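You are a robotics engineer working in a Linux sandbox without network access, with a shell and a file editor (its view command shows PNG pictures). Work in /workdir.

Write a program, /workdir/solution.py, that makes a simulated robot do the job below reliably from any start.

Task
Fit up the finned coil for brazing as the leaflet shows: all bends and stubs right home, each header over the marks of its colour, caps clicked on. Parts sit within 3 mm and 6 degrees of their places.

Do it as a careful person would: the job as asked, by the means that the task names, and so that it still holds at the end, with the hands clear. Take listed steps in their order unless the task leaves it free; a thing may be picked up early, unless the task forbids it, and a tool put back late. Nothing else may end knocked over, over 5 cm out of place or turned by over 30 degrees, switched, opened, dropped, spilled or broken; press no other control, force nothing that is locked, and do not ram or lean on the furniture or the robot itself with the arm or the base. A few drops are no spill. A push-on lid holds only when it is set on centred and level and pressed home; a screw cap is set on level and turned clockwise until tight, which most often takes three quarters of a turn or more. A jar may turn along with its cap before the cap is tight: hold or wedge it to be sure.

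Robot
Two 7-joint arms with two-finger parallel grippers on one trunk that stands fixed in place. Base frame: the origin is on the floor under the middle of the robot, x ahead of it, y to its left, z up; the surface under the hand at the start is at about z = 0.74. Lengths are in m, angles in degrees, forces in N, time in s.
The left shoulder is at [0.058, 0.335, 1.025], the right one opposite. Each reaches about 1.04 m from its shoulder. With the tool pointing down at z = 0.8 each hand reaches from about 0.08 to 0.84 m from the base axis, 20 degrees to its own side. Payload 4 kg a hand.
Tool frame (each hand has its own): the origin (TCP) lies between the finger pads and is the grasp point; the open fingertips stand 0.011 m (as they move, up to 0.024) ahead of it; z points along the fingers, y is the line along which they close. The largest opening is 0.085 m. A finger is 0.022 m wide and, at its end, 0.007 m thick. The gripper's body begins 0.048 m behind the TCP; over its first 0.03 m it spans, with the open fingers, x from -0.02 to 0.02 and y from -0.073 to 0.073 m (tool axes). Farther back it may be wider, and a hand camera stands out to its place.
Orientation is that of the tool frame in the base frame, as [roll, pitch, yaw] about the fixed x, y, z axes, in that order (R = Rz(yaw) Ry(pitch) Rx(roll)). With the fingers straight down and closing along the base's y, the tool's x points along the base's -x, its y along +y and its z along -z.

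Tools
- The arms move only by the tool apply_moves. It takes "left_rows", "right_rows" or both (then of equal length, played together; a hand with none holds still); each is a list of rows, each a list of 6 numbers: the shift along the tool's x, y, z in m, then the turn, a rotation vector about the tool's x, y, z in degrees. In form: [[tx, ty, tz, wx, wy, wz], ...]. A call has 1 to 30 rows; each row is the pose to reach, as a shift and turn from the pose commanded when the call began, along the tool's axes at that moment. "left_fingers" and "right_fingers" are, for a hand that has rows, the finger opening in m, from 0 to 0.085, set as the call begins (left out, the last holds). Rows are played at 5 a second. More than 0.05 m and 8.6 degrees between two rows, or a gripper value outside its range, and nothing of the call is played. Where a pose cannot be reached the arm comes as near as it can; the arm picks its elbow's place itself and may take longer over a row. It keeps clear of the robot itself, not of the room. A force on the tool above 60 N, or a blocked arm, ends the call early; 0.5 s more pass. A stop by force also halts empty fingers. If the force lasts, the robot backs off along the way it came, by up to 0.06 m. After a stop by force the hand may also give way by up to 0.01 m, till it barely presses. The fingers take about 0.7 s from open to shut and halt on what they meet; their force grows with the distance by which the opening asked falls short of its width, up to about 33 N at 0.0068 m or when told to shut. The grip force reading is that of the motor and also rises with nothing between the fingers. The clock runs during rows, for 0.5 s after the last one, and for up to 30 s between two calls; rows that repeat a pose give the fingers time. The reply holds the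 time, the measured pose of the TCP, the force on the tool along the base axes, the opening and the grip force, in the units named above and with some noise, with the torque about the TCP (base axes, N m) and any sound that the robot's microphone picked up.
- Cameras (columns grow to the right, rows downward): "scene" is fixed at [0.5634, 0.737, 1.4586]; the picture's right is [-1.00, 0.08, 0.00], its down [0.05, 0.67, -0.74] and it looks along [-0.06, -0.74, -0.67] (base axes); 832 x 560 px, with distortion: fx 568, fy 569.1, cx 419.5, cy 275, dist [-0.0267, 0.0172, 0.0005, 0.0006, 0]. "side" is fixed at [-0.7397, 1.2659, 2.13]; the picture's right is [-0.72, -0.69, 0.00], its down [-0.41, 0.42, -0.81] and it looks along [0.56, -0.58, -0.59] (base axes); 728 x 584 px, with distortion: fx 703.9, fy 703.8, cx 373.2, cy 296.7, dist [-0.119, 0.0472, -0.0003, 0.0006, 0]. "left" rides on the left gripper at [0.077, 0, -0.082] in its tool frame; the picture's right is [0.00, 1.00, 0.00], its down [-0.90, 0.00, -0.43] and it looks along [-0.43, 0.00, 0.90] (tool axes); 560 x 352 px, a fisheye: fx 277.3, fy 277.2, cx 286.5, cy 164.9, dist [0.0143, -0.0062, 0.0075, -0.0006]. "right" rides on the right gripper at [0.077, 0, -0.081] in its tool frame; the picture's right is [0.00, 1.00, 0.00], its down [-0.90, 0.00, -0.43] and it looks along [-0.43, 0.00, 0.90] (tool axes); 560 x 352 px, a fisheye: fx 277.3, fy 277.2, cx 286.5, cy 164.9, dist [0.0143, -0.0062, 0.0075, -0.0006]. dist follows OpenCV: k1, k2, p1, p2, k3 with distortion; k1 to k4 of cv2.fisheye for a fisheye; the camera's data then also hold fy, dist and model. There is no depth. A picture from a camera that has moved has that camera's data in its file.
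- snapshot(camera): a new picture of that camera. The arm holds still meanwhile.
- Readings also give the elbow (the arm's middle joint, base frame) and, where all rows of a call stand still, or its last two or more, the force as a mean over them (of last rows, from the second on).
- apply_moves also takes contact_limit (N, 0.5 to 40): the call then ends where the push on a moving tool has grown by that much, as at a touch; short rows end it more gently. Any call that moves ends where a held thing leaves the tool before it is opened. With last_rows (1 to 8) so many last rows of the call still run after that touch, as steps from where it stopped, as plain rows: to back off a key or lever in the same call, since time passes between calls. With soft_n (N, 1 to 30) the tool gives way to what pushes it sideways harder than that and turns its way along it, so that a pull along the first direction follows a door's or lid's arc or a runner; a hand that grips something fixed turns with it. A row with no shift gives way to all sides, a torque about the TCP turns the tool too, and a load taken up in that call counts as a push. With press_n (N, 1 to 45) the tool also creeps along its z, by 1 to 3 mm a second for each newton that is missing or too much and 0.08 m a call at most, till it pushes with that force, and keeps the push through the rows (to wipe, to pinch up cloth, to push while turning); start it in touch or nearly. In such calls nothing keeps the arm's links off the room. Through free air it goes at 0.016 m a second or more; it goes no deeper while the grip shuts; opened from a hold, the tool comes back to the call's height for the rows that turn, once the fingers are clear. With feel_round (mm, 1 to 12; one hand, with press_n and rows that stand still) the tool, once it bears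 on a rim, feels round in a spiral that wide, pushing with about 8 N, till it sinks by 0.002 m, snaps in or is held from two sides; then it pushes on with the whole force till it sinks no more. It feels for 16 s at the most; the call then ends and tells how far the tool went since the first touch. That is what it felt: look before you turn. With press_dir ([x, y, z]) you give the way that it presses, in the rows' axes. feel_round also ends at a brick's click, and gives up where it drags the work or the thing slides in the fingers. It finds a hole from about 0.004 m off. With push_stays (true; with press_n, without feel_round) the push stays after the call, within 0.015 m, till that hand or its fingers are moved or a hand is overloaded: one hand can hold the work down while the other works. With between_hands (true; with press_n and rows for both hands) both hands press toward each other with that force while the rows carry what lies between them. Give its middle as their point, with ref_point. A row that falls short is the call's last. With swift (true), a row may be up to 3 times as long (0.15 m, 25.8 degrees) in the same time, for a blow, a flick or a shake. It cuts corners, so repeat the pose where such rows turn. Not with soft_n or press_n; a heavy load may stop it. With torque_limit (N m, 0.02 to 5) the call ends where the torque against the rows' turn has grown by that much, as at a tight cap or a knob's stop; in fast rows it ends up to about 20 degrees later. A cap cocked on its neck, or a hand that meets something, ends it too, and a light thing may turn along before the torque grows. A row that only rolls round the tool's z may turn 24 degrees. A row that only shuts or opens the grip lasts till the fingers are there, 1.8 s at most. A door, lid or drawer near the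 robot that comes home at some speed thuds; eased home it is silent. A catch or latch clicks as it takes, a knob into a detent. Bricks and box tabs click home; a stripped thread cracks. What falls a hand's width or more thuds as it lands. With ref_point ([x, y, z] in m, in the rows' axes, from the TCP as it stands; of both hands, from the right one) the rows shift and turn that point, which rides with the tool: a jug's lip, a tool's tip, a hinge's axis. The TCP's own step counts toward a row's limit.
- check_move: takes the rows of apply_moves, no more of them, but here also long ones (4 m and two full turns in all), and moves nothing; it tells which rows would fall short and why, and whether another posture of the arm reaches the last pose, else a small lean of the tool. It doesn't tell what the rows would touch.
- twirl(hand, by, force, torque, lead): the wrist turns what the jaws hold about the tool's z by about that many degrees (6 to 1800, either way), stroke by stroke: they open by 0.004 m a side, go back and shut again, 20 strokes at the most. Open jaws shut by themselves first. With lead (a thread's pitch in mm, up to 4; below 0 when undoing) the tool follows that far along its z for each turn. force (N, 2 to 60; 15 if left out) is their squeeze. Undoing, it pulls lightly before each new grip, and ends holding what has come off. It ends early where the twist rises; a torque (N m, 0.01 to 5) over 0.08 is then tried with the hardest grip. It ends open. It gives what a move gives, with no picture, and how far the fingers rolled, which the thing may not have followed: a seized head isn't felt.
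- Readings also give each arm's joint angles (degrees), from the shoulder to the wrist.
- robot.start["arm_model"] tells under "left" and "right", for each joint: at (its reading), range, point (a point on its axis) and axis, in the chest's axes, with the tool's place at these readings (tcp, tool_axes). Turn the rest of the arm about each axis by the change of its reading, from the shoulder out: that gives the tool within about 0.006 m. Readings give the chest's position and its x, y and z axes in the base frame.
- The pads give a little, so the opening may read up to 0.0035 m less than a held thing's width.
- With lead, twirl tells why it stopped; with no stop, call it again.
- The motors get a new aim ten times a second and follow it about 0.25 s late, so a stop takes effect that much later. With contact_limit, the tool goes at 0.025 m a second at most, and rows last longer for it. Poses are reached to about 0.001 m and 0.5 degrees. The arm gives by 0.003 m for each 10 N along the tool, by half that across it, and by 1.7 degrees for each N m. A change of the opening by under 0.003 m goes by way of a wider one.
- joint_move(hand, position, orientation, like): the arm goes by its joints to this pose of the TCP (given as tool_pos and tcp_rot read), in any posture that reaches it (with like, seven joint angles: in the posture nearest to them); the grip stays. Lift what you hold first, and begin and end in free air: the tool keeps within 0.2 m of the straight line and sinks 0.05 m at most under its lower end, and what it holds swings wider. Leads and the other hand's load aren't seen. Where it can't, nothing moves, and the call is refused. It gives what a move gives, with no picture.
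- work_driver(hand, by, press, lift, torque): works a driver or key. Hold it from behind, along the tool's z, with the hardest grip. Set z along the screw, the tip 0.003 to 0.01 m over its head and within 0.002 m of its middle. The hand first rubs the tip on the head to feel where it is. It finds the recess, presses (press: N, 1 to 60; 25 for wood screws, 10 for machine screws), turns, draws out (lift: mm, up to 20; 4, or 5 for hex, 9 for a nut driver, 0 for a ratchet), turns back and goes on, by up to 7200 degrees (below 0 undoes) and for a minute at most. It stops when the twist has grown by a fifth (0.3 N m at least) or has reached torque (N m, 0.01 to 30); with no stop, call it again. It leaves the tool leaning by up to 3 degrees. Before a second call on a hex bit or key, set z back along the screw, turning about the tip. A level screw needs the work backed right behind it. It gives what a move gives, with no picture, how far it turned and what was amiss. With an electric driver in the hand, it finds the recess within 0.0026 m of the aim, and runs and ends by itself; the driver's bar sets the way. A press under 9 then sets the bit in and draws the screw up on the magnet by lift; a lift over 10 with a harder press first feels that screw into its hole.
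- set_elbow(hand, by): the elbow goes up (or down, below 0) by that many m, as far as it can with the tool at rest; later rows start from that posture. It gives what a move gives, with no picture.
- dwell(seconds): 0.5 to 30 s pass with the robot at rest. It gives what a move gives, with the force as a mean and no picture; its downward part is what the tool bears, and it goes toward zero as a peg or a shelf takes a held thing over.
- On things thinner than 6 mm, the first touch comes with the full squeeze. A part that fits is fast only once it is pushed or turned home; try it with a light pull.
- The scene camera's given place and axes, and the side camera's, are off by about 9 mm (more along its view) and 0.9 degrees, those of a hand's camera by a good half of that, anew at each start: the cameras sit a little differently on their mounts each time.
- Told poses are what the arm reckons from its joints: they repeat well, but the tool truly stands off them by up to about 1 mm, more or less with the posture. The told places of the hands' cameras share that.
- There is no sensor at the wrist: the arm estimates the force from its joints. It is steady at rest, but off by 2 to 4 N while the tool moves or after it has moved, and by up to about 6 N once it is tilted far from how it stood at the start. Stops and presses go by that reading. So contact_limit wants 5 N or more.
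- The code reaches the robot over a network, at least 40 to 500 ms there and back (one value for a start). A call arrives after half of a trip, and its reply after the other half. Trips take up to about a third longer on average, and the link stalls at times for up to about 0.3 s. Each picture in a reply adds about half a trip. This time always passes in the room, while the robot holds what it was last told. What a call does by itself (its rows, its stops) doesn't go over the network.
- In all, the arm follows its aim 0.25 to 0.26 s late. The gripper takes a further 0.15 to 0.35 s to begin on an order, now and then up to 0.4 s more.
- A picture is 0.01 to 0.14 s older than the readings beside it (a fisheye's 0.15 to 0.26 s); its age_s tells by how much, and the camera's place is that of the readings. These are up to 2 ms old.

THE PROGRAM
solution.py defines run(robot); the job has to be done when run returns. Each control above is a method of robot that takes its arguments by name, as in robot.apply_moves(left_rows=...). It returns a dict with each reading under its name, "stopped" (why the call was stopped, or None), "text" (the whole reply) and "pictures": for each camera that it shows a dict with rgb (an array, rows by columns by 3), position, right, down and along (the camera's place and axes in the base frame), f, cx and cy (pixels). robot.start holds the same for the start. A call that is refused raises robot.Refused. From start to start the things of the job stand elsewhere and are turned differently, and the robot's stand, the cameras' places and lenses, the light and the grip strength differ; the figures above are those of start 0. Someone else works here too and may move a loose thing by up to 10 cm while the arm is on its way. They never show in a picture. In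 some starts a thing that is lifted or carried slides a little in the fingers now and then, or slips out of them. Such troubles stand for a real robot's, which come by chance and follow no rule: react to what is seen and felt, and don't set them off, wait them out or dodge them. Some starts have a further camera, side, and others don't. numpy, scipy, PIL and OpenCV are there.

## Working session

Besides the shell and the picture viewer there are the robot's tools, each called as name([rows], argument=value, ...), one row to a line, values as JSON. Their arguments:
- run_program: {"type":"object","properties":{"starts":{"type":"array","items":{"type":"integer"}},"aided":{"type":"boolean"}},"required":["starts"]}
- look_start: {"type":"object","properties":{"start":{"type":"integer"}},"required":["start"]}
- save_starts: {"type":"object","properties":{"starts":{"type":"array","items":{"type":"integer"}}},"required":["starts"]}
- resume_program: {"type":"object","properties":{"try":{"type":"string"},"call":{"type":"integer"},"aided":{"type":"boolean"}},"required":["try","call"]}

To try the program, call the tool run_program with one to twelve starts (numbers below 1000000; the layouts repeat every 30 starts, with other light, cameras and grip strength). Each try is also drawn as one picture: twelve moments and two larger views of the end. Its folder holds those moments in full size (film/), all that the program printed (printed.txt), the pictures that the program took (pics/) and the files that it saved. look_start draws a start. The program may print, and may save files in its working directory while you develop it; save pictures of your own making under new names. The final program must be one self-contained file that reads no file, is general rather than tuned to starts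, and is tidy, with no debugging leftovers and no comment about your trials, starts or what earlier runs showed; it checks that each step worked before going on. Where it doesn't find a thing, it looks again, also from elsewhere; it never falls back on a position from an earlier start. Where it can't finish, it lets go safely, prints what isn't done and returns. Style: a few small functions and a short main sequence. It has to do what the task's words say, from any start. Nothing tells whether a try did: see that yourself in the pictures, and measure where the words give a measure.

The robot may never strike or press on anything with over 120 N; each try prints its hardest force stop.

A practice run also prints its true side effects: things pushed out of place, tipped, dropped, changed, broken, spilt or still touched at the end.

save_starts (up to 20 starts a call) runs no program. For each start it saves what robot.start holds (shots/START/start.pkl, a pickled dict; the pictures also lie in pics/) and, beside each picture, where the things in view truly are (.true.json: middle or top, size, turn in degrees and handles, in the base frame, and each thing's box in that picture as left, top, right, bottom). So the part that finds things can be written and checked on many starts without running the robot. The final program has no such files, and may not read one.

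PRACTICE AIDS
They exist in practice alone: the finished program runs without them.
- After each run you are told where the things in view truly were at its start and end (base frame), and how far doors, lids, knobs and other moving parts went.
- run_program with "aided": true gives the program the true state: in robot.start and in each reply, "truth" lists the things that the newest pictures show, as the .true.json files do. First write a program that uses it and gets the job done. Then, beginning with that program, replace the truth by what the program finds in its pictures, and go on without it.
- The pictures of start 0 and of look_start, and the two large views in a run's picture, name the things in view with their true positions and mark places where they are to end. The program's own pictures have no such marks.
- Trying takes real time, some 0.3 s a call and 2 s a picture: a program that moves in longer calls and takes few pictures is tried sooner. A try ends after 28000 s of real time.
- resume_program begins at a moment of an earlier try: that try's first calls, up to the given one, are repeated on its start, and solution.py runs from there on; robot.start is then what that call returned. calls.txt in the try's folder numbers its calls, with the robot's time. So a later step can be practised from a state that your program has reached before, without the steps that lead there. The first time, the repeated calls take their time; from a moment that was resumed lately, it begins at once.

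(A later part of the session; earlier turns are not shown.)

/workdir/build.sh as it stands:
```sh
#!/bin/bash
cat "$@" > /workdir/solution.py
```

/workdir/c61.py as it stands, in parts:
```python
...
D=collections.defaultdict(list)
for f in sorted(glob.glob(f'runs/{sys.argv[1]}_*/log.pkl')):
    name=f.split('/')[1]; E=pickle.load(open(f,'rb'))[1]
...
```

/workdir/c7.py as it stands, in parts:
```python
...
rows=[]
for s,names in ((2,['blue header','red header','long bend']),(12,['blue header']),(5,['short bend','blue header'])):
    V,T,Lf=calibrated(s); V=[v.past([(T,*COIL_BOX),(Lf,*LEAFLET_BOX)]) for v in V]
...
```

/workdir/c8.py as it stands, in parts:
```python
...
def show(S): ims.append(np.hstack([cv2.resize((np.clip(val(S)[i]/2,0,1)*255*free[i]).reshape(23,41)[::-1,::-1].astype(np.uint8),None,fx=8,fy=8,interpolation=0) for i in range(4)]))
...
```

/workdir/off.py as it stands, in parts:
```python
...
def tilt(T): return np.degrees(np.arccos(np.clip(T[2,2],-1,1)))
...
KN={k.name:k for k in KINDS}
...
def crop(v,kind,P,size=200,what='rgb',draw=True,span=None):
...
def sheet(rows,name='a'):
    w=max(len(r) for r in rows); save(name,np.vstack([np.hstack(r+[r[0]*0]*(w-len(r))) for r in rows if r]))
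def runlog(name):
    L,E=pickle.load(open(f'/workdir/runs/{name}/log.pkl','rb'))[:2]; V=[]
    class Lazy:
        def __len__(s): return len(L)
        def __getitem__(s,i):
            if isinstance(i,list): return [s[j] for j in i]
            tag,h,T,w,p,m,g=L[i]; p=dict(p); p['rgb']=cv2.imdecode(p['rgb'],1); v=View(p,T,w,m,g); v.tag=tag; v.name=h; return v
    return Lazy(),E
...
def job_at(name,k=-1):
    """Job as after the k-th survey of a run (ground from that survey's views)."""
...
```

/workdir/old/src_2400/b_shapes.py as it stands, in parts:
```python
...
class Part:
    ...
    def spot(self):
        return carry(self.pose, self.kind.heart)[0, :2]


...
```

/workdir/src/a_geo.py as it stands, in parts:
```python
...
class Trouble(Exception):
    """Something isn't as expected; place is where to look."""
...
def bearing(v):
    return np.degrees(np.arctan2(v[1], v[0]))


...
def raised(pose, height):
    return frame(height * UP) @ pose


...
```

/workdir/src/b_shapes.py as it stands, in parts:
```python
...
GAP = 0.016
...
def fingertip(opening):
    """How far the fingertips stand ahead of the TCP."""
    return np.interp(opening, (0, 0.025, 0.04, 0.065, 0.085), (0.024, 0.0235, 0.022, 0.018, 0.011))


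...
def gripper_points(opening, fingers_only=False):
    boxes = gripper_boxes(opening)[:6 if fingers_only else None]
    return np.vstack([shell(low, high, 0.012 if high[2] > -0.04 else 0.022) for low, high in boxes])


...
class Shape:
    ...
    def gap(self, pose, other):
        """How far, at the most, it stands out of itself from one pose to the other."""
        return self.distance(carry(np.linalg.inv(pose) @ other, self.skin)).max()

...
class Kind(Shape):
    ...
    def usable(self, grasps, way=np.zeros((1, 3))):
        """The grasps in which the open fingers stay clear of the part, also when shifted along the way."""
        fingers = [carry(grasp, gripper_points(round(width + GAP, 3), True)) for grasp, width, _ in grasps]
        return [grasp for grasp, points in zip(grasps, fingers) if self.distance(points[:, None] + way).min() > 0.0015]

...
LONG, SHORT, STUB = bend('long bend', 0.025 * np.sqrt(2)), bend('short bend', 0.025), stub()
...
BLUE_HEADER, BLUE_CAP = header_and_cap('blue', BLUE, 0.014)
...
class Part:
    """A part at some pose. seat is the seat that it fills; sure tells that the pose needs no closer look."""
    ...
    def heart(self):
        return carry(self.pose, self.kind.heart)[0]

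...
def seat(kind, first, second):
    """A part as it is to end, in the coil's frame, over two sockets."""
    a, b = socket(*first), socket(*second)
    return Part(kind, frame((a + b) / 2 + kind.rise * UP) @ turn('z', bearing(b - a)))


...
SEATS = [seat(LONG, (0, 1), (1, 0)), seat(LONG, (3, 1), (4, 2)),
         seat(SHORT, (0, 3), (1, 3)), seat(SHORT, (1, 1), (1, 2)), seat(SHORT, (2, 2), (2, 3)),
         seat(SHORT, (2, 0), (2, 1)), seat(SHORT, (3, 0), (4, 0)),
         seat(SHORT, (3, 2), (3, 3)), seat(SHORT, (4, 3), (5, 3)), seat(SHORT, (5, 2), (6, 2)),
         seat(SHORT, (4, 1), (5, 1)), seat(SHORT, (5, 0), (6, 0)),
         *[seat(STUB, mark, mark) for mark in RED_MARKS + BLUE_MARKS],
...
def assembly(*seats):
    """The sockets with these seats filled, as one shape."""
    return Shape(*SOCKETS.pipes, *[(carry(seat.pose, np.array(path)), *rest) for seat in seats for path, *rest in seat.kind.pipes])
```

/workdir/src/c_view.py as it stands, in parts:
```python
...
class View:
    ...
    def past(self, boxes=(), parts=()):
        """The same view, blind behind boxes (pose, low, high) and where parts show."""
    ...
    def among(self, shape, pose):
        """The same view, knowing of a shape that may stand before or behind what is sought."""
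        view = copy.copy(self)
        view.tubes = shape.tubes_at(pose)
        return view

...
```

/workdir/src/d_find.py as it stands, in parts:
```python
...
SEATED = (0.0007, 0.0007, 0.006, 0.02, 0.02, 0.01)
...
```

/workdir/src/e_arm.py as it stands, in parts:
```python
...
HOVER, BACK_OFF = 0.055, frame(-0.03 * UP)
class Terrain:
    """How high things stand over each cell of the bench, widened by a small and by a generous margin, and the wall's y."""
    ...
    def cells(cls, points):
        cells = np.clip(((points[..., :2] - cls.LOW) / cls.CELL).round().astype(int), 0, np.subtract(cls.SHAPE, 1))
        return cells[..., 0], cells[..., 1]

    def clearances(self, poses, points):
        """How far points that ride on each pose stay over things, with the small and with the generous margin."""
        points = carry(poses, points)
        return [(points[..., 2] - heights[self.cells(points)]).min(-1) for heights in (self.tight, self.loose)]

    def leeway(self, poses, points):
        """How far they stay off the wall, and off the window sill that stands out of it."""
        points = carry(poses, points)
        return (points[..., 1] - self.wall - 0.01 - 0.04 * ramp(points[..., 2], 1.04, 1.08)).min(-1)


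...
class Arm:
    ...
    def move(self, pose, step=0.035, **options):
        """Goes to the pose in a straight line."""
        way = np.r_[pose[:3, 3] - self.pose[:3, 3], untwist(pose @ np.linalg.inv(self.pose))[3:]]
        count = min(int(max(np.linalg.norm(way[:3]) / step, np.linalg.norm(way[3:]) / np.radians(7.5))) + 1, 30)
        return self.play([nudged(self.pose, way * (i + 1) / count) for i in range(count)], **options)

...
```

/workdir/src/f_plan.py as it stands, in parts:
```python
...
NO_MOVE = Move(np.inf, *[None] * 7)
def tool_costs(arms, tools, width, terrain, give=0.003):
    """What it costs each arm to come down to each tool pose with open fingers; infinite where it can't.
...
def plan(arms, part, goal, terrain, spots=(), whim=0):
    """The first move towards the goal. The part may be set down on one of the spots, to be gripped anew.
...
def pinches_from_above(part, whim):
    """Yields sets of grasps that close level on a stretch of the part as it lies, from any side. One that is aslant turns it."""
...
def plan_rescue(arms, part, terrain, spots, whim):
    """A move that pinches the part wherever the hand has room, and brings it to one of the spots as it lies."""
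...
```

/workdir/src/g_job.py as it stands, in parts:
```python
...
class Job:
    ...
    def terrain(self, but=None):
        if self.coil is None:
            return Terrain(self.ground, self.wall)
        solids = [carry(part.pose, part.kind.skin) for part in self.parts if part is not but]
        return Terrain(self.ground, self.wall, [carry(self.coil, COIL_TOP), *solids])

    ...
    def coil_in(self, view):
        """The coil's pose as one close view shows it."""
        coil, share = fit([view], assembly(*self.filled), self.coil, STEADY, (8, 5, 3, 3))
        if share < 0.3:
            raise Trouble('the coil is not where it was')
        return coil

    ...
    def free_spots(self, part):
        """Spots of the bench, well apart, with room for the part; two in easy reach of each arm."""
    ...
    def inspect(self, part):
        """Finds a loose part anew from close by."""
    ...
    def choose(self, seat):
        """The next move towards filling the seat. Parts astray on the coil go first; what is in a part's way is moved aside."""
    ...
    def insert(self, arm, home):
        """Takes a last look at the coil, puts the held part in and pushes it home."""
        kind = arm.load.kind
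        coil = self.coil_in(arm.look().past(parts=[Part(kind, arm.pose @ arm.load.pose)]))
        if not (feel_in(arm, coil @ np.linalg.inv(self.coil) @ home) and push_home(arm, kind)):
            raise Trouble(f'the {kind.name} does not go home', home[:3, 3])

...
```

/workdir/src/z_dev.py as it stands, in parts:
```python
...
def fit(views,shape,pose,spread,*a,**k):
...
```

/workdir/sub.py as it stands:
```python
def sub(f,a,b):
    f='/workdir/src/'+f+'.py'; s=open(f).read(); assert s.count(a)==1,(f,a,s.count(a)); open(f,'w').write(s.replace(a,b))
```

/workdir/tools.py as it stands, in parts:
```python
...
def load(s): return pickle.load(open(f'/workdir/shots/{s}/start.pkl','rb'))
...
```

```bash
cd /workdir && grep -v "home_share\|find_work" runs/027_start53/dev.txt | sed -n '/^seat 19/,$p' | cut -c1-230 | head -120
```

```text
seat 19 blue cap right cost 11.6 direct True from [ 0.4322 -0.343   0.7613] lean 0 tool lean 0/0 w 0.022 home z 0.9576 real 1258
   take_hold blue cap v168 share 0.79 d [ 0.1 -0.6  0.1  0.1  0.  -0. ] gap 0.6
      1947.0 take_hold/grip [ 0.4324 -0.344   0.7857] F [1.2, -2.0, 0.2] w 0.0224  
      1952.1 present/travel [ 0.4839 -0.3     0.8383] F [0.2, 0.4, 0.8] w 0.0 (right hand): the held thing left the tool; the commanded pose is n 
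TROUBLE the right arm was held up, or lost its load [ 0.4839 -0.3     0.8383] after v 168
      1953.5 let_go/release/grip [ 0.4841 -0.3006  0.8384] F [-0.2, 0.7, 0.5] w 0.016  
SURVEY v169-197 filled 19 loose 1 real 1399 [('blue cap', [0.457, -0.346, 0.761], 90)]
   inspect blue cap v198-202 lean 90 90 gap 0.5
seat 19 blue cap right cost 56.9 direct False from [ 0.457  -0.3462  0.7609] lean 90 tool lean 0/15 w 0.022 home z 0.7720 real 1427
   take_hold blue cap v203 share 0.75 d [ 0.4  0.3  0.  -0.   0.  -0.1] gap 0.5
      2263.3 take_hold [ 0.4637 -0.3399  0.7857] F [0.2, 0.5, 1.8] w 0.0381 in row 8 (right hand): the force on the tool changed by as much as  
      2264.7 take_hold/grip [ 0.4632 -0.3386  0.7937] F [-3.5, 1.1, 18.3] w 0.0  
TROUBLE the fingers missed the blue cap [ 0.46194686 -0.34110237  0.7609013 ] after v 203
      2266.4 let_go/release/grip [ 0.4636 -0.3388  0.7929] F [0.6, -1.0, 0.2] w 0.016  
SURVEY v204-232 filled 19 loose 1 real 1579 [('blue cap', [0.465, -0.342, 0.767], 171)]
   inspect blue cap v233-237 lean 171 90 gap 5.6
seat 19 blue cap right cost 55.5 direct False from [ 0.4585 -0.3481  0.7613] lean 90 tool lean 0/0 w 0.022 home z 0.7727 real 1608
   take_hold blue cap v238 share 0.78 d [-0.2 -0.3  0.   0.  -0.  -0.7] gap 0.5
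      2578.3 take_hold [ 0.4634 -0.3433  0.7859] F [-0.7, -1.3, 1.4] w 0.0376 in row 7 (right hand): the force on the tool changed by as much as  
      2579.7 take_hold/grip [ 0.4647 -0.3421  0.7875] F [1.9, 0.1, 5.7] w 0.0195  
      2581.0 present [ 0.4643 -0.3427  0.7942] F [0.2, -1.1, 1.6] w 0.0 in row 3 (right hand): the force on the tool changed by as much as  
TROUBLE the blue cap does not come up [ 0.46332395 -0.34286833  0.76133485] after v 238
      2582.2 let_go/release/grip [ 0.4632 -0.343   0.7931] F [0.5, -0.3, 0.6] w 0.016  
SURVEY v239-267 filled 19 loose 1 real 1751 [('blue cap', [0.459, -0.351, 0.761], 84)]
   inspect blue cap v268-272 lean 84 90 gap 1.8
seat 19 blue cap right cost 52.5 direct False from [ 0.4588 -0.3511  0.7609] lean 90 tool lean 0/15 w 0.022 home z 0.7720 real 1779
   take_hold blue cap v273 share 0.76 d [ 0.1  0.1  0.  -0.   0.  -0.6] gap 0.3
      2897.5 take_hold/grip [ 0.4655 -0.3454  0.7879] F [0.0, -2.9, 12.5] w 0.0184  
      2899.4 present [ 0.4636 -0.3439  0.7978] F [-0.2, -0.1, 0.6] w 0.0 in row 5 (right hand): the held thing left the tool; the commanded  
TROUBLE the blue cap does not come up [ 0.46357527 -0.34585929  0.76089249] after v 273
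      2900.7 let_go/release/grip [ 0.4641 -0.3442  0.7977] F [1.3, -0.8, -1.1] w 0.016  
SURVEY v274-302 filled 19 loose 1 real 1930 [('blue cap', [0.457, -0.355, 0.753], 6)]
   inspect blue cap v303-307 lean 6 90 gap 4.6
seat 19 blue cap right cost 57.4 direct False from [ 0.4521 -0.3585  0.7605] lean 90 tool lean 0/0 w 0.022 home z 0.7727 real 1962
   take_hold blue cap v308 share 0.76 d [ 0.8  0.5  0.  -0.   0.  -0.9] gap 1.1
      3227.1 take_hold [ 0.4589 -0.3531  0.7859] F [-0.4, -0.6, 1.3] w 0.0381 in row 7 (right hand): the force on the tool changed by as much as  
      3228.5 take_hold/grip [ 0.46   -0.3523  0.7873] F [0.5, -2.0, 4.4] w 0.0189  
      3229.9 present [ 0.4596 -0.3521  0.7954] F [0.1, -0.5, 0.3] w 0.0 in row 4 (right hand): the held thing left the tool; the commanded  
TROUBLE the blue cap does not come up [ 0.45741377 -0.35375704  0.76050421] after v 308
      3231.1 let_go/release/grip [ 0.4597 -0.3521  0.7953] F [0.3, -0.8, -0.2] w 0.016  
SURVEY v309-337 filled 19 loose 1 real 2114 [('blue cap', [0.453, -0.362, 0.762], 90)]
   inspect blue cap v338-342 lean 90 90 gap 0.9
seat 19 blue cap right cost 55.0 direct False from [ 0.4535 -0.3622  0.7613] lean 90 tool lean 0/0 w 0.022 home z 0.7727 real 2146
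   take_hold blue cap v343 share 0.78 d [-0.6 -0.6  0.   0.  -0.  -0.2] gap 0.9
      3547.0 take_hold/grip [ 0.4602 -0.3577  0.7873] F [-0.3, -1.5, 8.6] w 0.0192  
   lower set_down 3.9 off [ 0.3 -0.3]
      3560.6 set_down/release/grip [ 0.4597 -0.4494  0.7811] F [1.0, -0.5, 1.3] w 0.0323  
   inspect blue cap v344-348 lean 90 90 gap 5.3
seat 19 blue cap right cost 23.0 direct True from [ 0.4515 -0.4459  0.7513] lean 90 tool lean 45/45 w 0.022 home z 0.9548 real 2187
   take_hold blue cap v349 share 0.83 d [ 0.3 -0.1 -0.  -0.   0.  -0.9] gap 0.5
      3626.8 take_hold/grip [ 0.4734 -0.4463  0.7652] F [2.4, -1.1, 1.5] w 0.0211  
   insert coil v350 share 0.47 d [-0.8  0.2  0.   0.   0.   0. ] 
      3648.3 insert/feel_in [ 0.535  -0.0933  0.9564] F [0.2, -1.3, -0.1] w 0.0211 in row 17 (right hand): the force on the tool changed by as much as snap
   lower insert 1.8 off [0.3 0.6]
      3650.9 insert/push_home [ 0.5355 -0.0928  0.9561] F [0.7, -2.1, -0.1] w 0.0211 in row 10 (right hand): the force on the tool changed by as much as 
      3652.2 release/grip [ 0.5345 -0.0923  0.9551] F [-0.8, -1.0, -0.6] w 0.0371  
   leave coil v351 share 0.62 d [-0.4  0.4  0.  -0.   0.   0. ] 
   left blue cap v351 share 0.73 d [ 0.   0.4  0.1  0.  -0.   0. ] gap 0.4
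SURVEY v352-375 filled 20 loose 0 real 2322 []
```

View /workdir/tmp/a.png

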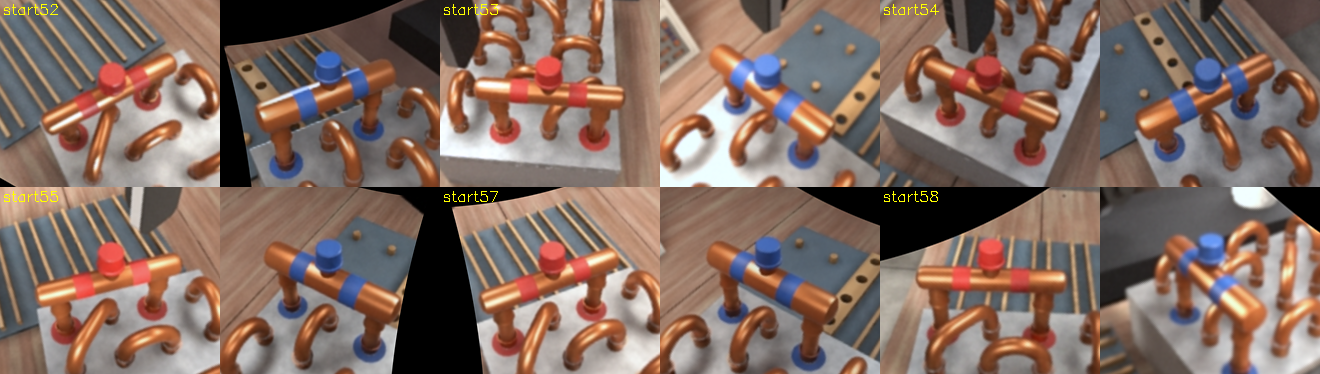

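```bash
cd /workdir && export OMP_NUM_THREADS=1 OPENBLAS_NUM_THREADS=1 && cat > c69.py <<'EOF'
from off import *
rows=[]; L=[]
for f in sorted(glob.glob(f'runs/{sys.argv[1]}_*/log.pkl')):
    n=f.split('/')[1]; V,E=runlog(n)
    for e in E:
        if e[0]=='left': L.append((e[5],n,e))
L.sort(key=lambda x:x[0])
pick=L[:6]+[l for l in L if l[2][1]=='red header'][:2]
ims=[]
for sh,n,e in pick:
    V,E=runlog(n); v=V[e[2][0]]; k=KN[e[1]]
    a=crop(v,k,e[3],300,draw=False); b=crop(v,k,e[3],300); cv2.putText(a,f'{n[9:]} v{e[2][0]} {sh:.2f}',(2,14),0,.5,(255,255,0),1); ims+=[a,b]
sheet([ims[i:i+4] for i in range(0,len(ims),4)])
V,E=runlog('027_start53'); ims=[]
for i in (198,200,202,203,238,273):
    v=V[i]; e=[e for e in E if e[0]=='inspect' and e[1]=='blue cap'][0]
    ims.append(crop(v,BLUE_CAP,e[4],330,draw=False,span=2.5))
sheet([ims[:3],ims[3:]],'b')
EOF
python3 c69.py 027
```

```text
(no output)
```

View /workdir/tmp/a.png

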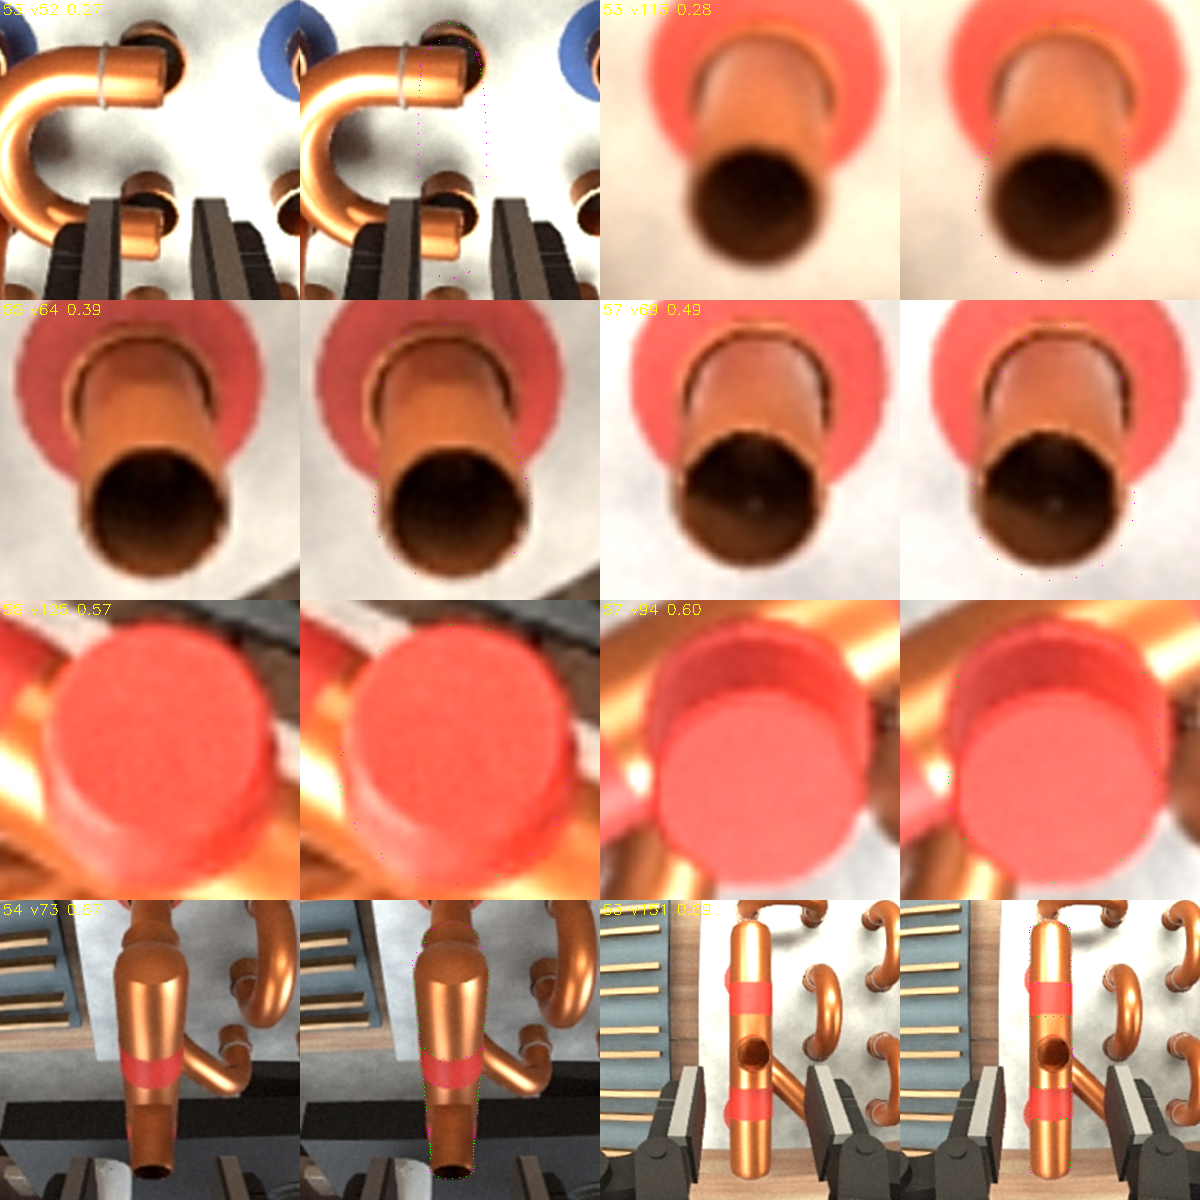

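View /workdir/tmp/b.png

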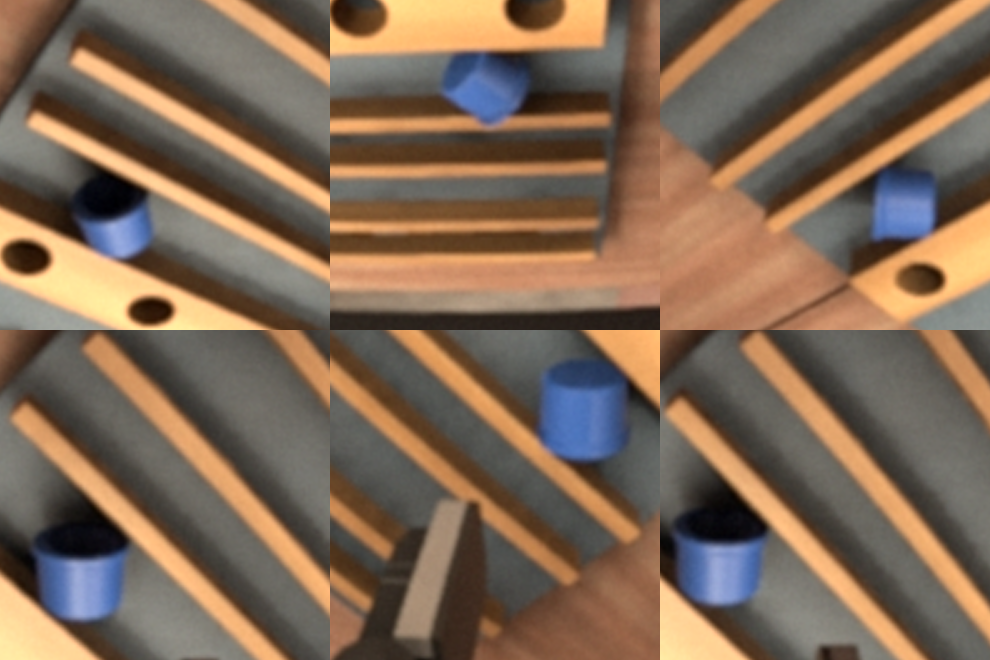

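```bash
cd /workdir && export OMP_NUM_THREADS=1 OPENBLAS_NUM_THREADS=1 && grep -v "home_share\|find_work" runs/027_start53/dev.txt | grep -B12 -A14 "short bend does not show" | cut -c1-230; cat > c70.py <<'EOF'
from off import *
D=collections.defaultdict(list)
for f in sorted(glob.glob(f'runs/{sys.argv[1]}_*/log.pkl')):
    n=f.split('/')[1]; V,E=runlog(n); boxes=[e for e in E if e[0]=='survey'][0][3]
    for c,e in zip(E,E[1:]):
        if e[0]!='left': continue
        coil=c[4]; i=int(np.argmin([np.linalg.norm(coil@s.pose-e[3]) for s in SEATS])); v=V[e[2][0]]
        for j,what in ((i,'pos'),(i+1,'neg')):
            if j>19 or (what=='neg' and (SEATS[j].kind is not SEATS[i].kind and j!=12 or np.linalg.norm(SEATS[j].pose[:3,3]-SEATS[i].pose[:3,3])>.11)): continue
            s=SEATS[j]; P=coil@s.pose; vv=[v.past(boxes).among(assembly(*SEATS[:j]),coil)]
            for name,sp,re in (('a',SEATED,(5,3,3)),('b',SEATED,(8,5,3,3)),('c',(0.0007,0.0007,0.006,0.04,0.04,0.01),(8,5,3,3))):
                Q,sh=fit(vv,s.kind,P,sp,re); D[what,s.kind.name.split()[-1],name].append((round(sh,2),round(s.kind.gap(P,Q)*1e3,1),n[9:]))
for k in sorted(D):
    v=sorted(D[k],reverse=k[0]=='neg'); print(k,len(v),[(float(a),float(b),c) for a,b,c in v[:5]],'maxgap',max(x[1] for x in v))
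EOF
python3 c70.py 027
```

```text
   left short bend v49 share 0.78 d [-0.4  0.1 -0.7 -0.2  0.3 -0.1] gap 0.8
seat 9 short bend left cost 8.2 direct True from [0.367  0.4187 0.7494] lean 0 tool lean 0/0 w 0.016 home z 0.8827 real 397
   take_hold short bend v50 share 0.93 d [-0.8  0.1  0.   0.  -0.  -0.5] gap 1.0
      596.7 take_hold/grip [0.366  0.4188 0.8022] F [0.3, 0.2, -1.0] w 0.0152  
   insert coil v51 share 0.82 d [-0.3  0.1 -0.   0.  -0.  -0. ] 
   lower insert 16.7 off [0.5 0.4]
   lower insert -15.2 off [-0.1  0.5]
   lower insert -14.7 off [ 0.3 -0.7]
      636.1 insert/push_home [ 0.5419 -0.0817  0.8532] F [-1.9, 0.6, 6.8] w 0.0  
      638.0 release/grip [ 0.5424 -0.0817  0.8536] F [-0.1, -0.8, -0.8] w 0.016  
   leave coil v52 share 0.62 d [-0.5  0.1 -0.   0.  -0.  -0. ] 
   left short bend v52 share 0.27 d [-0.6  0.1  4.  -0.1 -0.4 -0.1] gap 4.1
TROUBLE the short bend does not show in its seat [ 0.54250786 -0.08519116  0.8753884 ] after v 52
SURVEY v53-81 filled 9 loose 11 real 611 [('red cap', [0.33, -0.42, 0.74], 0), ('blue cap', [0.432, -0.342, 0.761], 0), ('short bend', [0.539, -0.081, 0.854], 96)]
   inspect short bend v82-86 lean 96 90 gap 2.7
seat 9 short bend left cost 46.3 direct False from [ 0.5401 -0.0807  0.8515] lean 90 tool lean 0/0 w 0.016 home z 0.7670 real 645
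   take_hold short bend v87 share 0.88 d [-0.3 -0.6 -0.   0.   0.   0.2] gap 0.7
      976.4 take_hold/grip [ 0.5521 -0.0562  0.8693] F [-1.2, -1.0, 0.2] w 0.0163  
   lower set_down -0.6 off [ 0.4 -0.4]
      999.5 set_down/release/grip [0.714  0.3892 0.7664] F [-0.2, -1.2, -1.6] w 0.032  
seat 9 short bend left cost 9.0 direct True from [0.6144 0.4279 0.7487] lean 0 tool lean 15/15 w 0.016 home z 0.8825 real 674
   take_hold short bend v88 share 0.85 d [ 0.  -0.4  0.  -0.  -0.1 -0.2] gap 0.4
      1020.8 take_hold/grip [0.6145 0.4295 0.801 ] F [-0.4, -0.3, -1.5] w 0.0157  
   insert coil v89 share 0.79 d [-0.1  0.7 -0.   0.   0.  -0.1] 
   lower insert -0.2 off [-0.1 -0.2]
      1040.4 insert/push_home [ 0.5427 -0.0791  0.8821] F [0.4, -1.3, 1.1] w 0.0152 in row 9 (left hand): the force on the tool changed by as much as w 
      1041.6 release/grip [ 0.5423 -0.0777  0.8806] F [0.2, -1.4, 0.7] w 0.0317  
('neg', 'bend', 'a') 49 [(0.5099999904632568, 2.8, '53'), (0.49000000953674316, 1.9, '55'), (0.47999998927116394, 2.4, '54'), (0.4399999976158142, 2.6, '54'), (0.41999998688697815, 0.9, '58')] maxgap 4.5
('neg', 'bend', 'b') 49 [(0.5099999904632568, 2.0, '55'), (0.4699999988079071, 2.5, '54'), (0.46000000834465027, 2.1, '52'), (0.4399999976158142, 2.5, '53'), (0.4300000071525574, 4.1, '57')] maxgap 8.5
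('neg', 'bend', 'c') 49 [(0.5199999809265137, 2.5, '52'), (0.5099999904632568, 2.1, '55'), (0.4699999988079071, 2.6, '54'), (0.46000000834465027, 5.0, '57'), (0.4300000071525574, 2.7, '57')] maxgap 9.1
('neg', 'stub', 'a') 12 [(0.47, 0.0, '52'), (0.36000001430511475, 0.1, '55'), (0.1899999976158142, 0.8, '52'), (0.17000000178813934, 1.8, '54'), (0.17000000178813934, 0.4, '57')] maxgap 1.8
('neg', 'stub', 'b') 12 [(0.47, 0.0, '52'), (0.36000001430511475, 0.1, '55'), (0.18000000715255737, 1.9, '54'), (0.17000000178813934, 1.2, '52'), (0.17000000178813934, 0.4, '57')] maxgap 3.9
('neg', 'stub', 'c') 12 [(0.47, 0.0, '52'), (0.36000001430511475, 0.3, '55'), (0.23999999463558197, 4.3, '54'), (0.20000000298023224, 0.5, '57'), (0.18000000715255737, 0.9, '52')] maxgap 4.3
('pos', 'bend', 'a') 73 [(0.27000001072883606, 4.1, '53'), (0.6499999761581421, 2.2, '52'), (0.6700000166893005, 1.9, '57'), (0.6899999976158142, 1.0, '57'), (0.699999988079071, 2.6, '52')] maxgap 4.1
('pos', 'bend', 'b') 73 [(0.25, 6.6, '53'), (0.6600000262260437, 2.0, '52'), (0.6800000071525574, 1.9, '57'), (0.6899999976158142, 1.0, '57'), (0.699999988079071, 2.4, '52')] maxgap 6.6
('pos', 'bend', 'c') 73 [(0.25, 7.1, '53'), (0.5400000214576721, 3.6, '52'), (0.6499999761581421, 4.3, '57'), (0.6600000262260437, 3.0, '52'), (0.6800000071525574, 1.1, '57')] maxgap 7.1
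('pos', 'cap', 'a') 12 [(0.5699999928474426, 0.6, '55'), (0.6000000238418579, 0.3, '57'), (0.6100000143051147, 0.5, '54'), (0.6299999952316284, 0.7, '52'), (0.6899999976158142, 0.6, '58')] maxgap 0.8
('pos', 'cap', 'b') 12 [(0.5600000023841858, 0.6, '55'), (0.6000000238418579, 0.3, '57'), (0.6200000047683716, 0.5, '54'), (0.6299999952316284, 0.7, '52'), (0.6800000071525574, 0.5, '58')] maxgap 0.8
('pos', 'cap', 'c') 12 [(0.5400000214576721, 0.6, '55'), (0.6000000238418579, 0.4, '57'), (0.6100000143051147, 0.5, '54'), (0.6299999952316284, 0.8, '52'), (0.699999988079071, 0.5, '58')] maxgap 0.8
('pos', 'header', 'a') 12 [(0.6700000166893005, 0.8, '54'), (0.6899999976158142, 3.7, '53'), (0.7300000190734863, 0.5, '55'), (0.7400000095367432, 1.4, '52'), (0.75, 0.6, '53')] maxgap 3.8
('pos', 'header', 'b') 12 [(0.6800000071525574, 1.0, '54'), (0.6800000071525574, 3.7, '53'), (0.7200000286102295, 0.5, '55'), (0.7300000190734863, 1.1, '58'), (0.7400000095367432, 1.3, '52')] maxgap 3.7
('pos', 'header', 'c') 12 [(0.6800000071525574, 3.0, '54'), (0.6800000071525574, 3.9, '53'), (0.7300000190734863, 1.5, '58'), (0.7400000095367432, 0.6, '55'), (0.75, 0.6, '53')] maxgap 4.6
('pos', 'stub', 'a') 24 [(0.2800000011920929, 4.2, '53'), (0.38999998569488525, 1.7, '55'), (0.49000000953674316, 3.8, '57'), (0.6100000143051147, 2.3, '58'), (0.6200000047683716, 2.9, '55')] maxgap 4.2
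('pos', 'stub', 'b') 24 [(0.33000001311302185, 4.9, '53'), (0.36000001430511475, 1.8, '55'), (0.49000000953674316, 3.8, '57'), (0.6100000143051147, 2.3, '58'), (0.6200000047683716, 2.9, '55')] maxgap 4.9
('pos', 'stub', 'c') 24 [(0.38999998569488525, 1.6, '55'), (0.4300000071525574, 3.5, '53'), (0.49000000953674316, 2.6, '57'), (0.6100000143051147, 2.1, '58'), (0.6100000143051147, 2.4, '55')] maxgap 3.5
```

```bash
cd /workdir && export OMP_NUM_THREADS=1 OPENBLAS_NUM_THREADS=1 && cat > tmp/ed.py <<'EOF'
import sys; sys.path.insert(0,'/workdir')
from sub import sub
sub('e_arm',"""        self.move(raised(pose, -0.015), 0.0003 * force, contact_limit=force)
""","""        self.move(raised(pose, -0.015), 0.0003 * force, contact_limit=force)
        if self.opening < 0.005:
            raise Trouble(f'the {self.load.kind.name} slipped out', pose[:3, 3])
""")
sub('e_arm',"""stay over things, with the small and with the generous margin.\"\"\"""","""stay over things: with the small margin, the generous one and none.\"\"\"""")
sub('e_arm',"for heights in (self.tight, self.loose)]","for heights in (self.tight, self.loose, self.heights)]")
sub('f_plan',"""    (tight, loose), leeway = terrain.clearances(tools[able], points), terrain.leeway(raised(tools[able] @ BACK_OFF, 0.03), points[::5])
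    costs[:, able] += np.where((tight > -give) & (leeway > 0), 3000 * (0.001 - tight).clip(0) + 3 * (loose < 0), np.inf)
""","""    tight, loose, exact = terrain.clearances(tools[able], points)
    clear = (tight > -give) & (terrain.leeway(raised(tools[able] @ BACK_OFF, 0.03), points[::5]) > 0)
    costs[:, able] += np.where(clear, 3000 * (0.001 - tight).clip(0) + 3 * (loose < 0) + 6000 * (-0.001 - exact).clip(0), np.inf)
""")
sub('f_plan',"range(0, 360, 30), (0, -0.007, 0.007))","range(0, 360, 15), (0, -0.007, 0.007))")
sub('b_shapes',"""    and leans the angles about its x at which it may rest.
    \"\"\"

    def __init__(self, name, pipes, rise, grasps, twins, leans):
        super().__init__(*pipes)
        self.name, self.rise, self.twins, self.leans = name, rise, np.array(twins), leans
""","""    leans the angles about its x at which it may rest, and least the share of its outline that any one view should show.
    \"\"\"

    def __init__(self, name, pipes, rise, grasps, twins, leans, least=0.45):
        super().__init__(*pipes)
        self.name, self.rise, self.twins, self.leans, self.least = name, rise, np.array(twins), leans, least
""")
sub('b_shapes',"grasps, twins, (0, 90))","grasps, twins, (0, 90), 0.25)")
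sub('g_job',"if share < (0.25 if part.kind is STUB else 0.45) or","if share < part.kind.least or")
sub('g_job',"self.coil_in(view), seat) < 0.45:","self.coil_in(view), seat) < seat.kind.least:")
sub('g_job',"return share if seat.kind.gap(pose, found) < 0.004 else 0","return share if seat.kind.gap(pose, found) < (0.004 if len(views) > 1 else 0.006) else 0")
EOF
python3 tmp/ed.py && cat > c71.py <<'EOF'
from off import *
name='027_start53'; V,E=runlog(name); ins=[e for e in E if e[0]=='inspect' and e[1]=='blue cap'][:5]
ns=len([e for e in E if e[0]=='survey'])
for k,e in enumerate(ins):
    J,_,_=job_at(name,ns-6+k); p=[p for p in J.parts if not p.seat][0]; p.pose=e[4]; p.sure=True
    for whim in (1,3):
        J.whim=whim; t0=time.time(); m=J.choose(SEATS[19]); T=m.start@m.grasp; ter=J.terrain(but=p)
        print(k,whim,f'cost {m.cost:.1f} w {m.width:.3f} closing {bearing(T[:3,1]):.0f} axis {bearing(p.pose[:3,2]):.0f} lean {180-tilt(T):.0f} tip z {T[2,3]-fingertip(m.width):.4f}',np.round(np.array(ter.clearances(T[None],gripper_points(round(m.width+GAP,3))))[:,0]*1e3,1),(T[:2,3]-p.heart[:2])*1e3,f'{time.time()-t0:.1f}s')
EOF
python3 c71.py; cat c53.py
```

```text
0 1 cost 12.5 w 0.022 closing -39 axis 33 lean 0 tip z 0.7623 [1.6 1.6 1.6] [0. 0.] 0.5s
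0 3 cost 15.4 w 0.022 closing -39 axis 33 lean 0 tip z 0.7623 [1.6 1.6 1.6] [0. 0.] 0.5s
1 1 cost 60.4 w 0.022 closing -44 axis 46 lean 0 tip z 0.7589 [-1.7 -1.7 -1.7] [0.621 0.638] 3.5s
1 3 cost 63.3 w 0.022 closing -44 axis 46 lean 0 tip z 0.7589 [-1.7 -1.7 -1.7] [0.621 0.638] 3.5s
2 1 cost 56.5 w 0.022 closing -43 axis 47 lean 0 tip z 0.7593 [-1.3 -1.3 -1.3] [0.602 0.655] 2.9s
2 3 cost 58.1 w 0.022 closing 137 axis 47 lean 0 tip z 0.7593 [-1.3 -1.3 -1.3] [0.602 0.655] 3.3s
3 1 cost 60.5 w 0.022 closing -42 axis 48 lean 0 tip z 0.7589 [-1.7 -1.7 -1.7] [0.597 0.66 ] 3.1s
3 3 cost 61.5 w 0.022 closing -42 axis 48 lean 0 tip z 0.7589 [-1.7 -1.7 -1.7] [0.597 0.66 ] 3.3s
4 1 cost 64.4 w 0.022 closing -49 axis 41 lean 0 tip z 0.7585 [-2.1 -2.1 -2.1] [0.668 0.589] 2.9s
4 3 cost 69.0 w 0.022 closing -49 axis 41 lean 0 tip z 0.7585 [-2.1 -2.1 -2.1] [0.668 0.589] 2.9s
from off import *
from multiprocessing import Pool
JOBS=['020_start26','020_start28','020_start27','020_start25']
SEAT={'stub':14,'short bend':8,'long bend':1,'red cap':18,'blue header':17}
_J={}
def job(n):
    if n not in _J: _J[n]=job_at(n,0)[0]; _J[n].all=_J[n].parts
    return _J[n]
def case(a):
    n,kn,seed=a; J=job(n); k=KN[kn]; rng=np.random.default_rng(seed); i=SEAT[kn]
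    J.parts=[J.in_seat(s) for s in SEATS[:i]]+[p for p in J.all if p.kind in [s.kind for s in SEATS[i+1:]] and p.kind is not k]
    T=J.terrain()
    for _ in range(1000):
        side=rng.random(); d=rng.random()*.09
        p=(rng.uniform(-.22,.22),rng.choice((-1,1))*(.103+d)) if side<.65 else (rng.choice((-1,1))*(.186+d),rng.uniform(-.14,.14))
        xy=carry(J.coil,np.array([[*p,0]]))[0,:2]
        lean=90 if 'cap' not in kn else rng.choice((0,90,90,180)); lean=85 if 'header' in kn else lean
        P=frame((*xy,0))@k.lowered(turn('xz',(lean,rng.uniform(0,360))),BENCH); S=carry(P,k.skin)
        gap=(S[:,2]-T.heights[T.cells(S)]).min()
        if gap>-.0005 and xy[0]>J.bare[:,0].min()-.05: break
    part=Part(k,P,sure=True); J.parts.append(part); t0=time.time(); np.random.seed(seed)
    m=J.plan_for(part,SEATS[i]); Sl=carry(np.linalg.inv(J.coil),S); wall=np.linalg.norm(np.maximum(abs(Sl[:,:2])-COIL_BOX[1][:2],0),axis=1).min()
    return n,kn,P,m.cost,m.direct,wall,time.time()-t0,seed
if __name__=='__main__':
    N=int(sys.argv[1]); kinds=sys.argv[2:] or list(SEAT)
    for n in JOBS: job(n)
    R=Pool(2).map(case,[(n,kn,s+1000*j) for j,n in enumerate(JOBS) for kn in kinds for s in range(N)],4); pickle.dump(R,open('tmp/mc.pkl','wb'))
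    for kn in kinds:
        r=[x for x in R if x[1]==kn]; print(kn,len(r),'fail',sum(np.isinf(x[3]) for x in r),'direct',sum(x[4] is not None and bool(x[4]) for x in r),f't {np.mean([x[6] for x in r]):.1f}','walls',sorted(round(x[5]*1e3) for x in r if np.isinf(x[3])))
    ims=[]
    for n in JOBS:
        J=job(n); J.parts=[]; g=cv2.cvtColor(np.clip((J.terrain().heights-.72)*1500,0,160).astype(np.uint8),cv2.COLOR_GRAY2RGB)
        for x in sorted(R,key=lambda x:x[3]):
            if x[0]==n: g[Terrain.cells(carry(x[2],KN[x[1]].cores[:,:3]))]=(255,60,60) if np.isinf(x[3]) else (0,200,0)
        g=np.ascontiguousarray(g[100:420,270:700][::-1,::-1]); ims.append(cv2.resize(g,None,fx=1.4,fy=1.4,interpolation=cv2.INTER_NEAREST))
    sheet([ims[:2],ims[2:]])
```

```bash
cd /workdir && export OMP_NUM_THREADS=1 OPENBLAS_NUM_THREADS=1 && cat > c72.py <<'EOF'
from off import *
name='027_start53'; V,E=runlog(name); ins=[e for e in E if e[0]=='inspect' and e[1]=='blue cap'][:5]
ns=len([e for e in E if e[0]=='survey']); k=1; e=ins[k]
J,_,_=job_at(name,ns-6+k); p=[p for p in J.parts if not p.seat][0]; p.pose=e[4]; ter=J.terrain(but=p); R=[]
for grasps in pinches_from_above(p,0):
    poses,widths,costs=map(np.array,zip(*grasps)); T=p.pose@poses; c=costs+tool_costs(J.arms,T,widths[0],ter,.012).min(0); i=c.argmin()
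    R.append((round(bearing(T[i,:3,1])%180),c[i],widths[0],costs[i],180-tilt(T[i]),T[i,2,3]-fingertip(widths[0]),*(np.array(ter.clearances(T[i][None],gripper_points(round(widths[0]+GAP,3))))[:,0]*1e3),len(p.kind.usable([grasps[i]],np.outer((0,.015,.03),p.pose[2,:3])))))
R=np.array(R)
for b in np.unique(R[:,0]): r=R[R[:,0]==b]; print(r[r[:,1].argmin()])
x,y=Terrain.cells(p.heart); print(p.heart); print(''.join('#' if h>.755 else '.' for h in ter.heights[x-25:x+25,y]))
EOF
python3 c72.py
```

```text
[ 1.    23.551  0.027  2.862  0.     0.759 -1.319 -1.319 -1.319  1.   ]
[16.    23.151  0.025  2.462  0.     0.759 -1.439 -1.439 -1.439  1.   ]
[31.    24.711  0.022  1.862  0.     0.759 -1.739 -1.739 -1.739  1.   ]
[46.    27.311  0.017  0.862  0.     0.759 -2.139 -2.139 -2.139  1.   ]
[61.    24.711  0.022  1.862  0.     0.759 -1.739 -1.739 -1.739  1.   ]
[76.    18.     0.022  4.962 30.     0.756 -1.653 -7.153  1.507  1.   ]
[91.     6.862  0.027  3.862 30.     0.756  1.871 -6.789  6.211  1.   ]
[106.     17.458   0.025   4.562   0.      0.759  -1.439  -1.439  11.561   1.   ]
[121.     23.151   0.025   2.462   0.      0.759  -1.439  -1.439  -1.439   1.   ]
[136.     24.711   0.022   1.862   0.      0.759  -1.739  -1.739  -1.739   1.   ]
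[151.     23.151   0.025   2.462   0.      0.759  -1.439  -1.439  -1.439   1.   ]
[166.     23.551   0.027   2.862   0.      0.759  -1.319  -1.319  -1.319   1.   ]
[ 0.462 -0.341  0.761]
...###........###...............################..
```

```bash
cd /workdir && export OMP_NUM_THREADS=1 OPENBLAS_NUM_THREADS=1 && cat > tmp/ed.py <<'EOF'
import sys; sys.path.insert(0,'/workdir')
from sub import sub
sub('g_job',"""        \"\"\"The first move of the part to the seat or, failing that, to a free spot.\"\"\"
        if not part.sure:
            self.inspect(part)
        goal, terrain, spots = self.coil @ seat.pose, self.terrain(but=part), self.free_spots(part)
        if part.kind is seat.kind and not part.seat:
            for stops, limit in (((), 24), (spots, 120)):
                move = plan(self.arms, part, goal, terrain, stops, self.whim)
                if move.cost < limit:
                    return move
        return plan_rescue(self.arms, part, terrain, spots, self.whim)
""","""        \"\"\"The first move of the part to the seat. One that is hard to get at, or in another's way, goes to a free spot.\"\"\"
        if not part.sure:
            self.inspect(part)
        goal, terrain, spots, move = self.coil @ seat.pose, self.terrain(but=part), self.free_spots(part), NO_MOVE
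        if part.kind is seat.kind and not part.seat:
            for stops, limit in (((), 24), (spots, 45)):
                move = plan(self.arms, part, goal, terrain, stops, self.whim)
                if move.cost < limit:
                    return move
        rescue = plan_rescue(self.arms, part, terrain, spots, self.whim)
        if move.cost > 120:
            return rescue
        onward = plan(self.arms, Part(part.kind, rescue.goal), goal, terrain, spots, self.whim) if rescue.arm else NO_MOVE
        return rescue if rescue.cost + onward.cost < move.cost else move
""")
EOF
python3 tmp/ed.py && python3 c71.py && time timeout 500 python3 c12.py 024_start51 1 6 7 10 12 14 16 21 22 25 26 27 29
```

```text
0 1 cost 12.5 w 0.022 closing -39 axis 33 lean 0 tip z 0.7623 [1.6 1.6 1.6] [0. 0.] 0.5s
0 3 cost 15.1 w 0.022 closing -159 axis 33 lean 15 tip z 0.7646 [1.9 1.9 7.6] [-1.813  4.727] 0.4s
1 1 cost 18.5 w 0.027 closing -90 axis 46 lean 15 tip z 0.7582 [ 5.5 -4.2  8.8] [3.586 0.526] 6.3s
1 3 cost 23.6 w 0.025 closing -91 axis 46 lean 30 tip z 0.7526 [ 0.6 -4.9  0.6] [-0.093  1.441] 7.1s
2 1 cost 19.3 w 0.027 closing -87 axis 47 lean 30 tip z 0.7565 [ 2.3 -6.4  2.3] [8.661 0.921] 7.4s
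2 3 cost 25.8 w 0.025 closing -91 axis 47 lean 15 tip z 0.7586 [ 1.9 -3.8  1.9] [-3.222  1.509] 7.3s
3 1 cost 22.4 w 0.025 closing -88 axis 48 lean 30 tip z 0.7560 [ 1.8 -6.9  6.1] [1.801 1.493] 6.8s
3 3 cost 25.2 w 0.024 closing -94 axis 48 lean 30 tip z 0.7560 [ 1.6 -7.   1.6] [2.192 1.603] 6.8s
4 1 cost 20.0 w 0.027 closing -93 axis 41 lean 30 tip z 0.7557 [ 1.5 -7.2  1.5] [8.69  0.085] 6.6s
4 3 cost 27.8 w 0.027 closing -90 axis 41 lean 30 tip z 0.7557 [ 1.5 -7.2  1.5] [7.776 0.446] 7.1s
1 wall -0.55: 14r:33(0/0)R 14r:19(45/45) 15r:34(0/0)R 15r:20(45/45) 18r:18(15/30) 15s
024_start51 wall -0.60: 11l:15(15/15)R 11r:46(0/0)R 11r:29(42/48)R 18r:26(45/45) 19r:36(13/15)R 19r:19(45/45) 24s
6 wall -0.55: 16r:20(15/15)R 18r:19(15/30) 19r:36(14/0)R 19r:19(45/45) 11s
7 wall -0.60: 15r:33(0/0)R 15r:19(45/45) 18r:15(15/15) 11s
10 wall -0.55: 16r:20(15/15)R 18r:27(45/45) 19r:33(45/45) 12s
29 wall -0.50: 15r:23(39/45) 18l:14(15/15) 19r:25(36/45) 10s
12 wall -0.60: 14r:21(39/45) 15r:14(15/15)R 15r:20(45/45) 17r:9(15/15)R 17r:40(9/5)R 17l:27(40/45)R 18r:27(15/15) 22smultiprocessing.pool.RemoteTraceback: 
"""
Traceback (most recent call last):
  File "/workdir/c12.py", line 25, in one
    s=int(s); V,T,Lf=calibrated(s); J=Job(R0); J.coil=T; J.boxes=[(T,*COIL_BOX),(Lf,*LEAFLET_BOX)]; J.parts=found(s)
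                     ~~~~~~~~~~^^^
  File "/workdir/off.py", line 13, in calibrated
    V,M=survey(s); f=f'/workdir/tmp/cal{s}.pkl'
        ~~~~~~^^^
  File "/workdir/off.py", line 8, in survey
    L=pickle.load(open(f'/workdir/sv/{s}.pkl','rb')); M={h:(np.zeros(6),np.ones(3)) for h in ('right','left')}
                  ~~~~^^^^^^^^^^^^^^^^^^^^^^^^^^^^^
FileNotFoundError: [Errno 2] No such file or directory: '/workdir/sv/14.pkl'
"""

The above exception was the direct cause of the following exception:

Traceback (most recent call last):
  File "/workdir/c12.py", line 30, in <module>
    Pool(2).map(one,sys.argv[1:],1)
    ~~~~~~~~~~~^^^^^^^^^^^^^^^^^^^^
FileNotFoundError: [Errno 2] No such file or directory: '/workdir/sv/14.pkl'

real	1m4.153s
user	1m59.090s
sys	0m3.629s
```

```bash
cd /workdir && ./build.sh src/*.py && python3 -m py_compile solution.py && cp -r src old/src_0815
```

```text
(no output)
```

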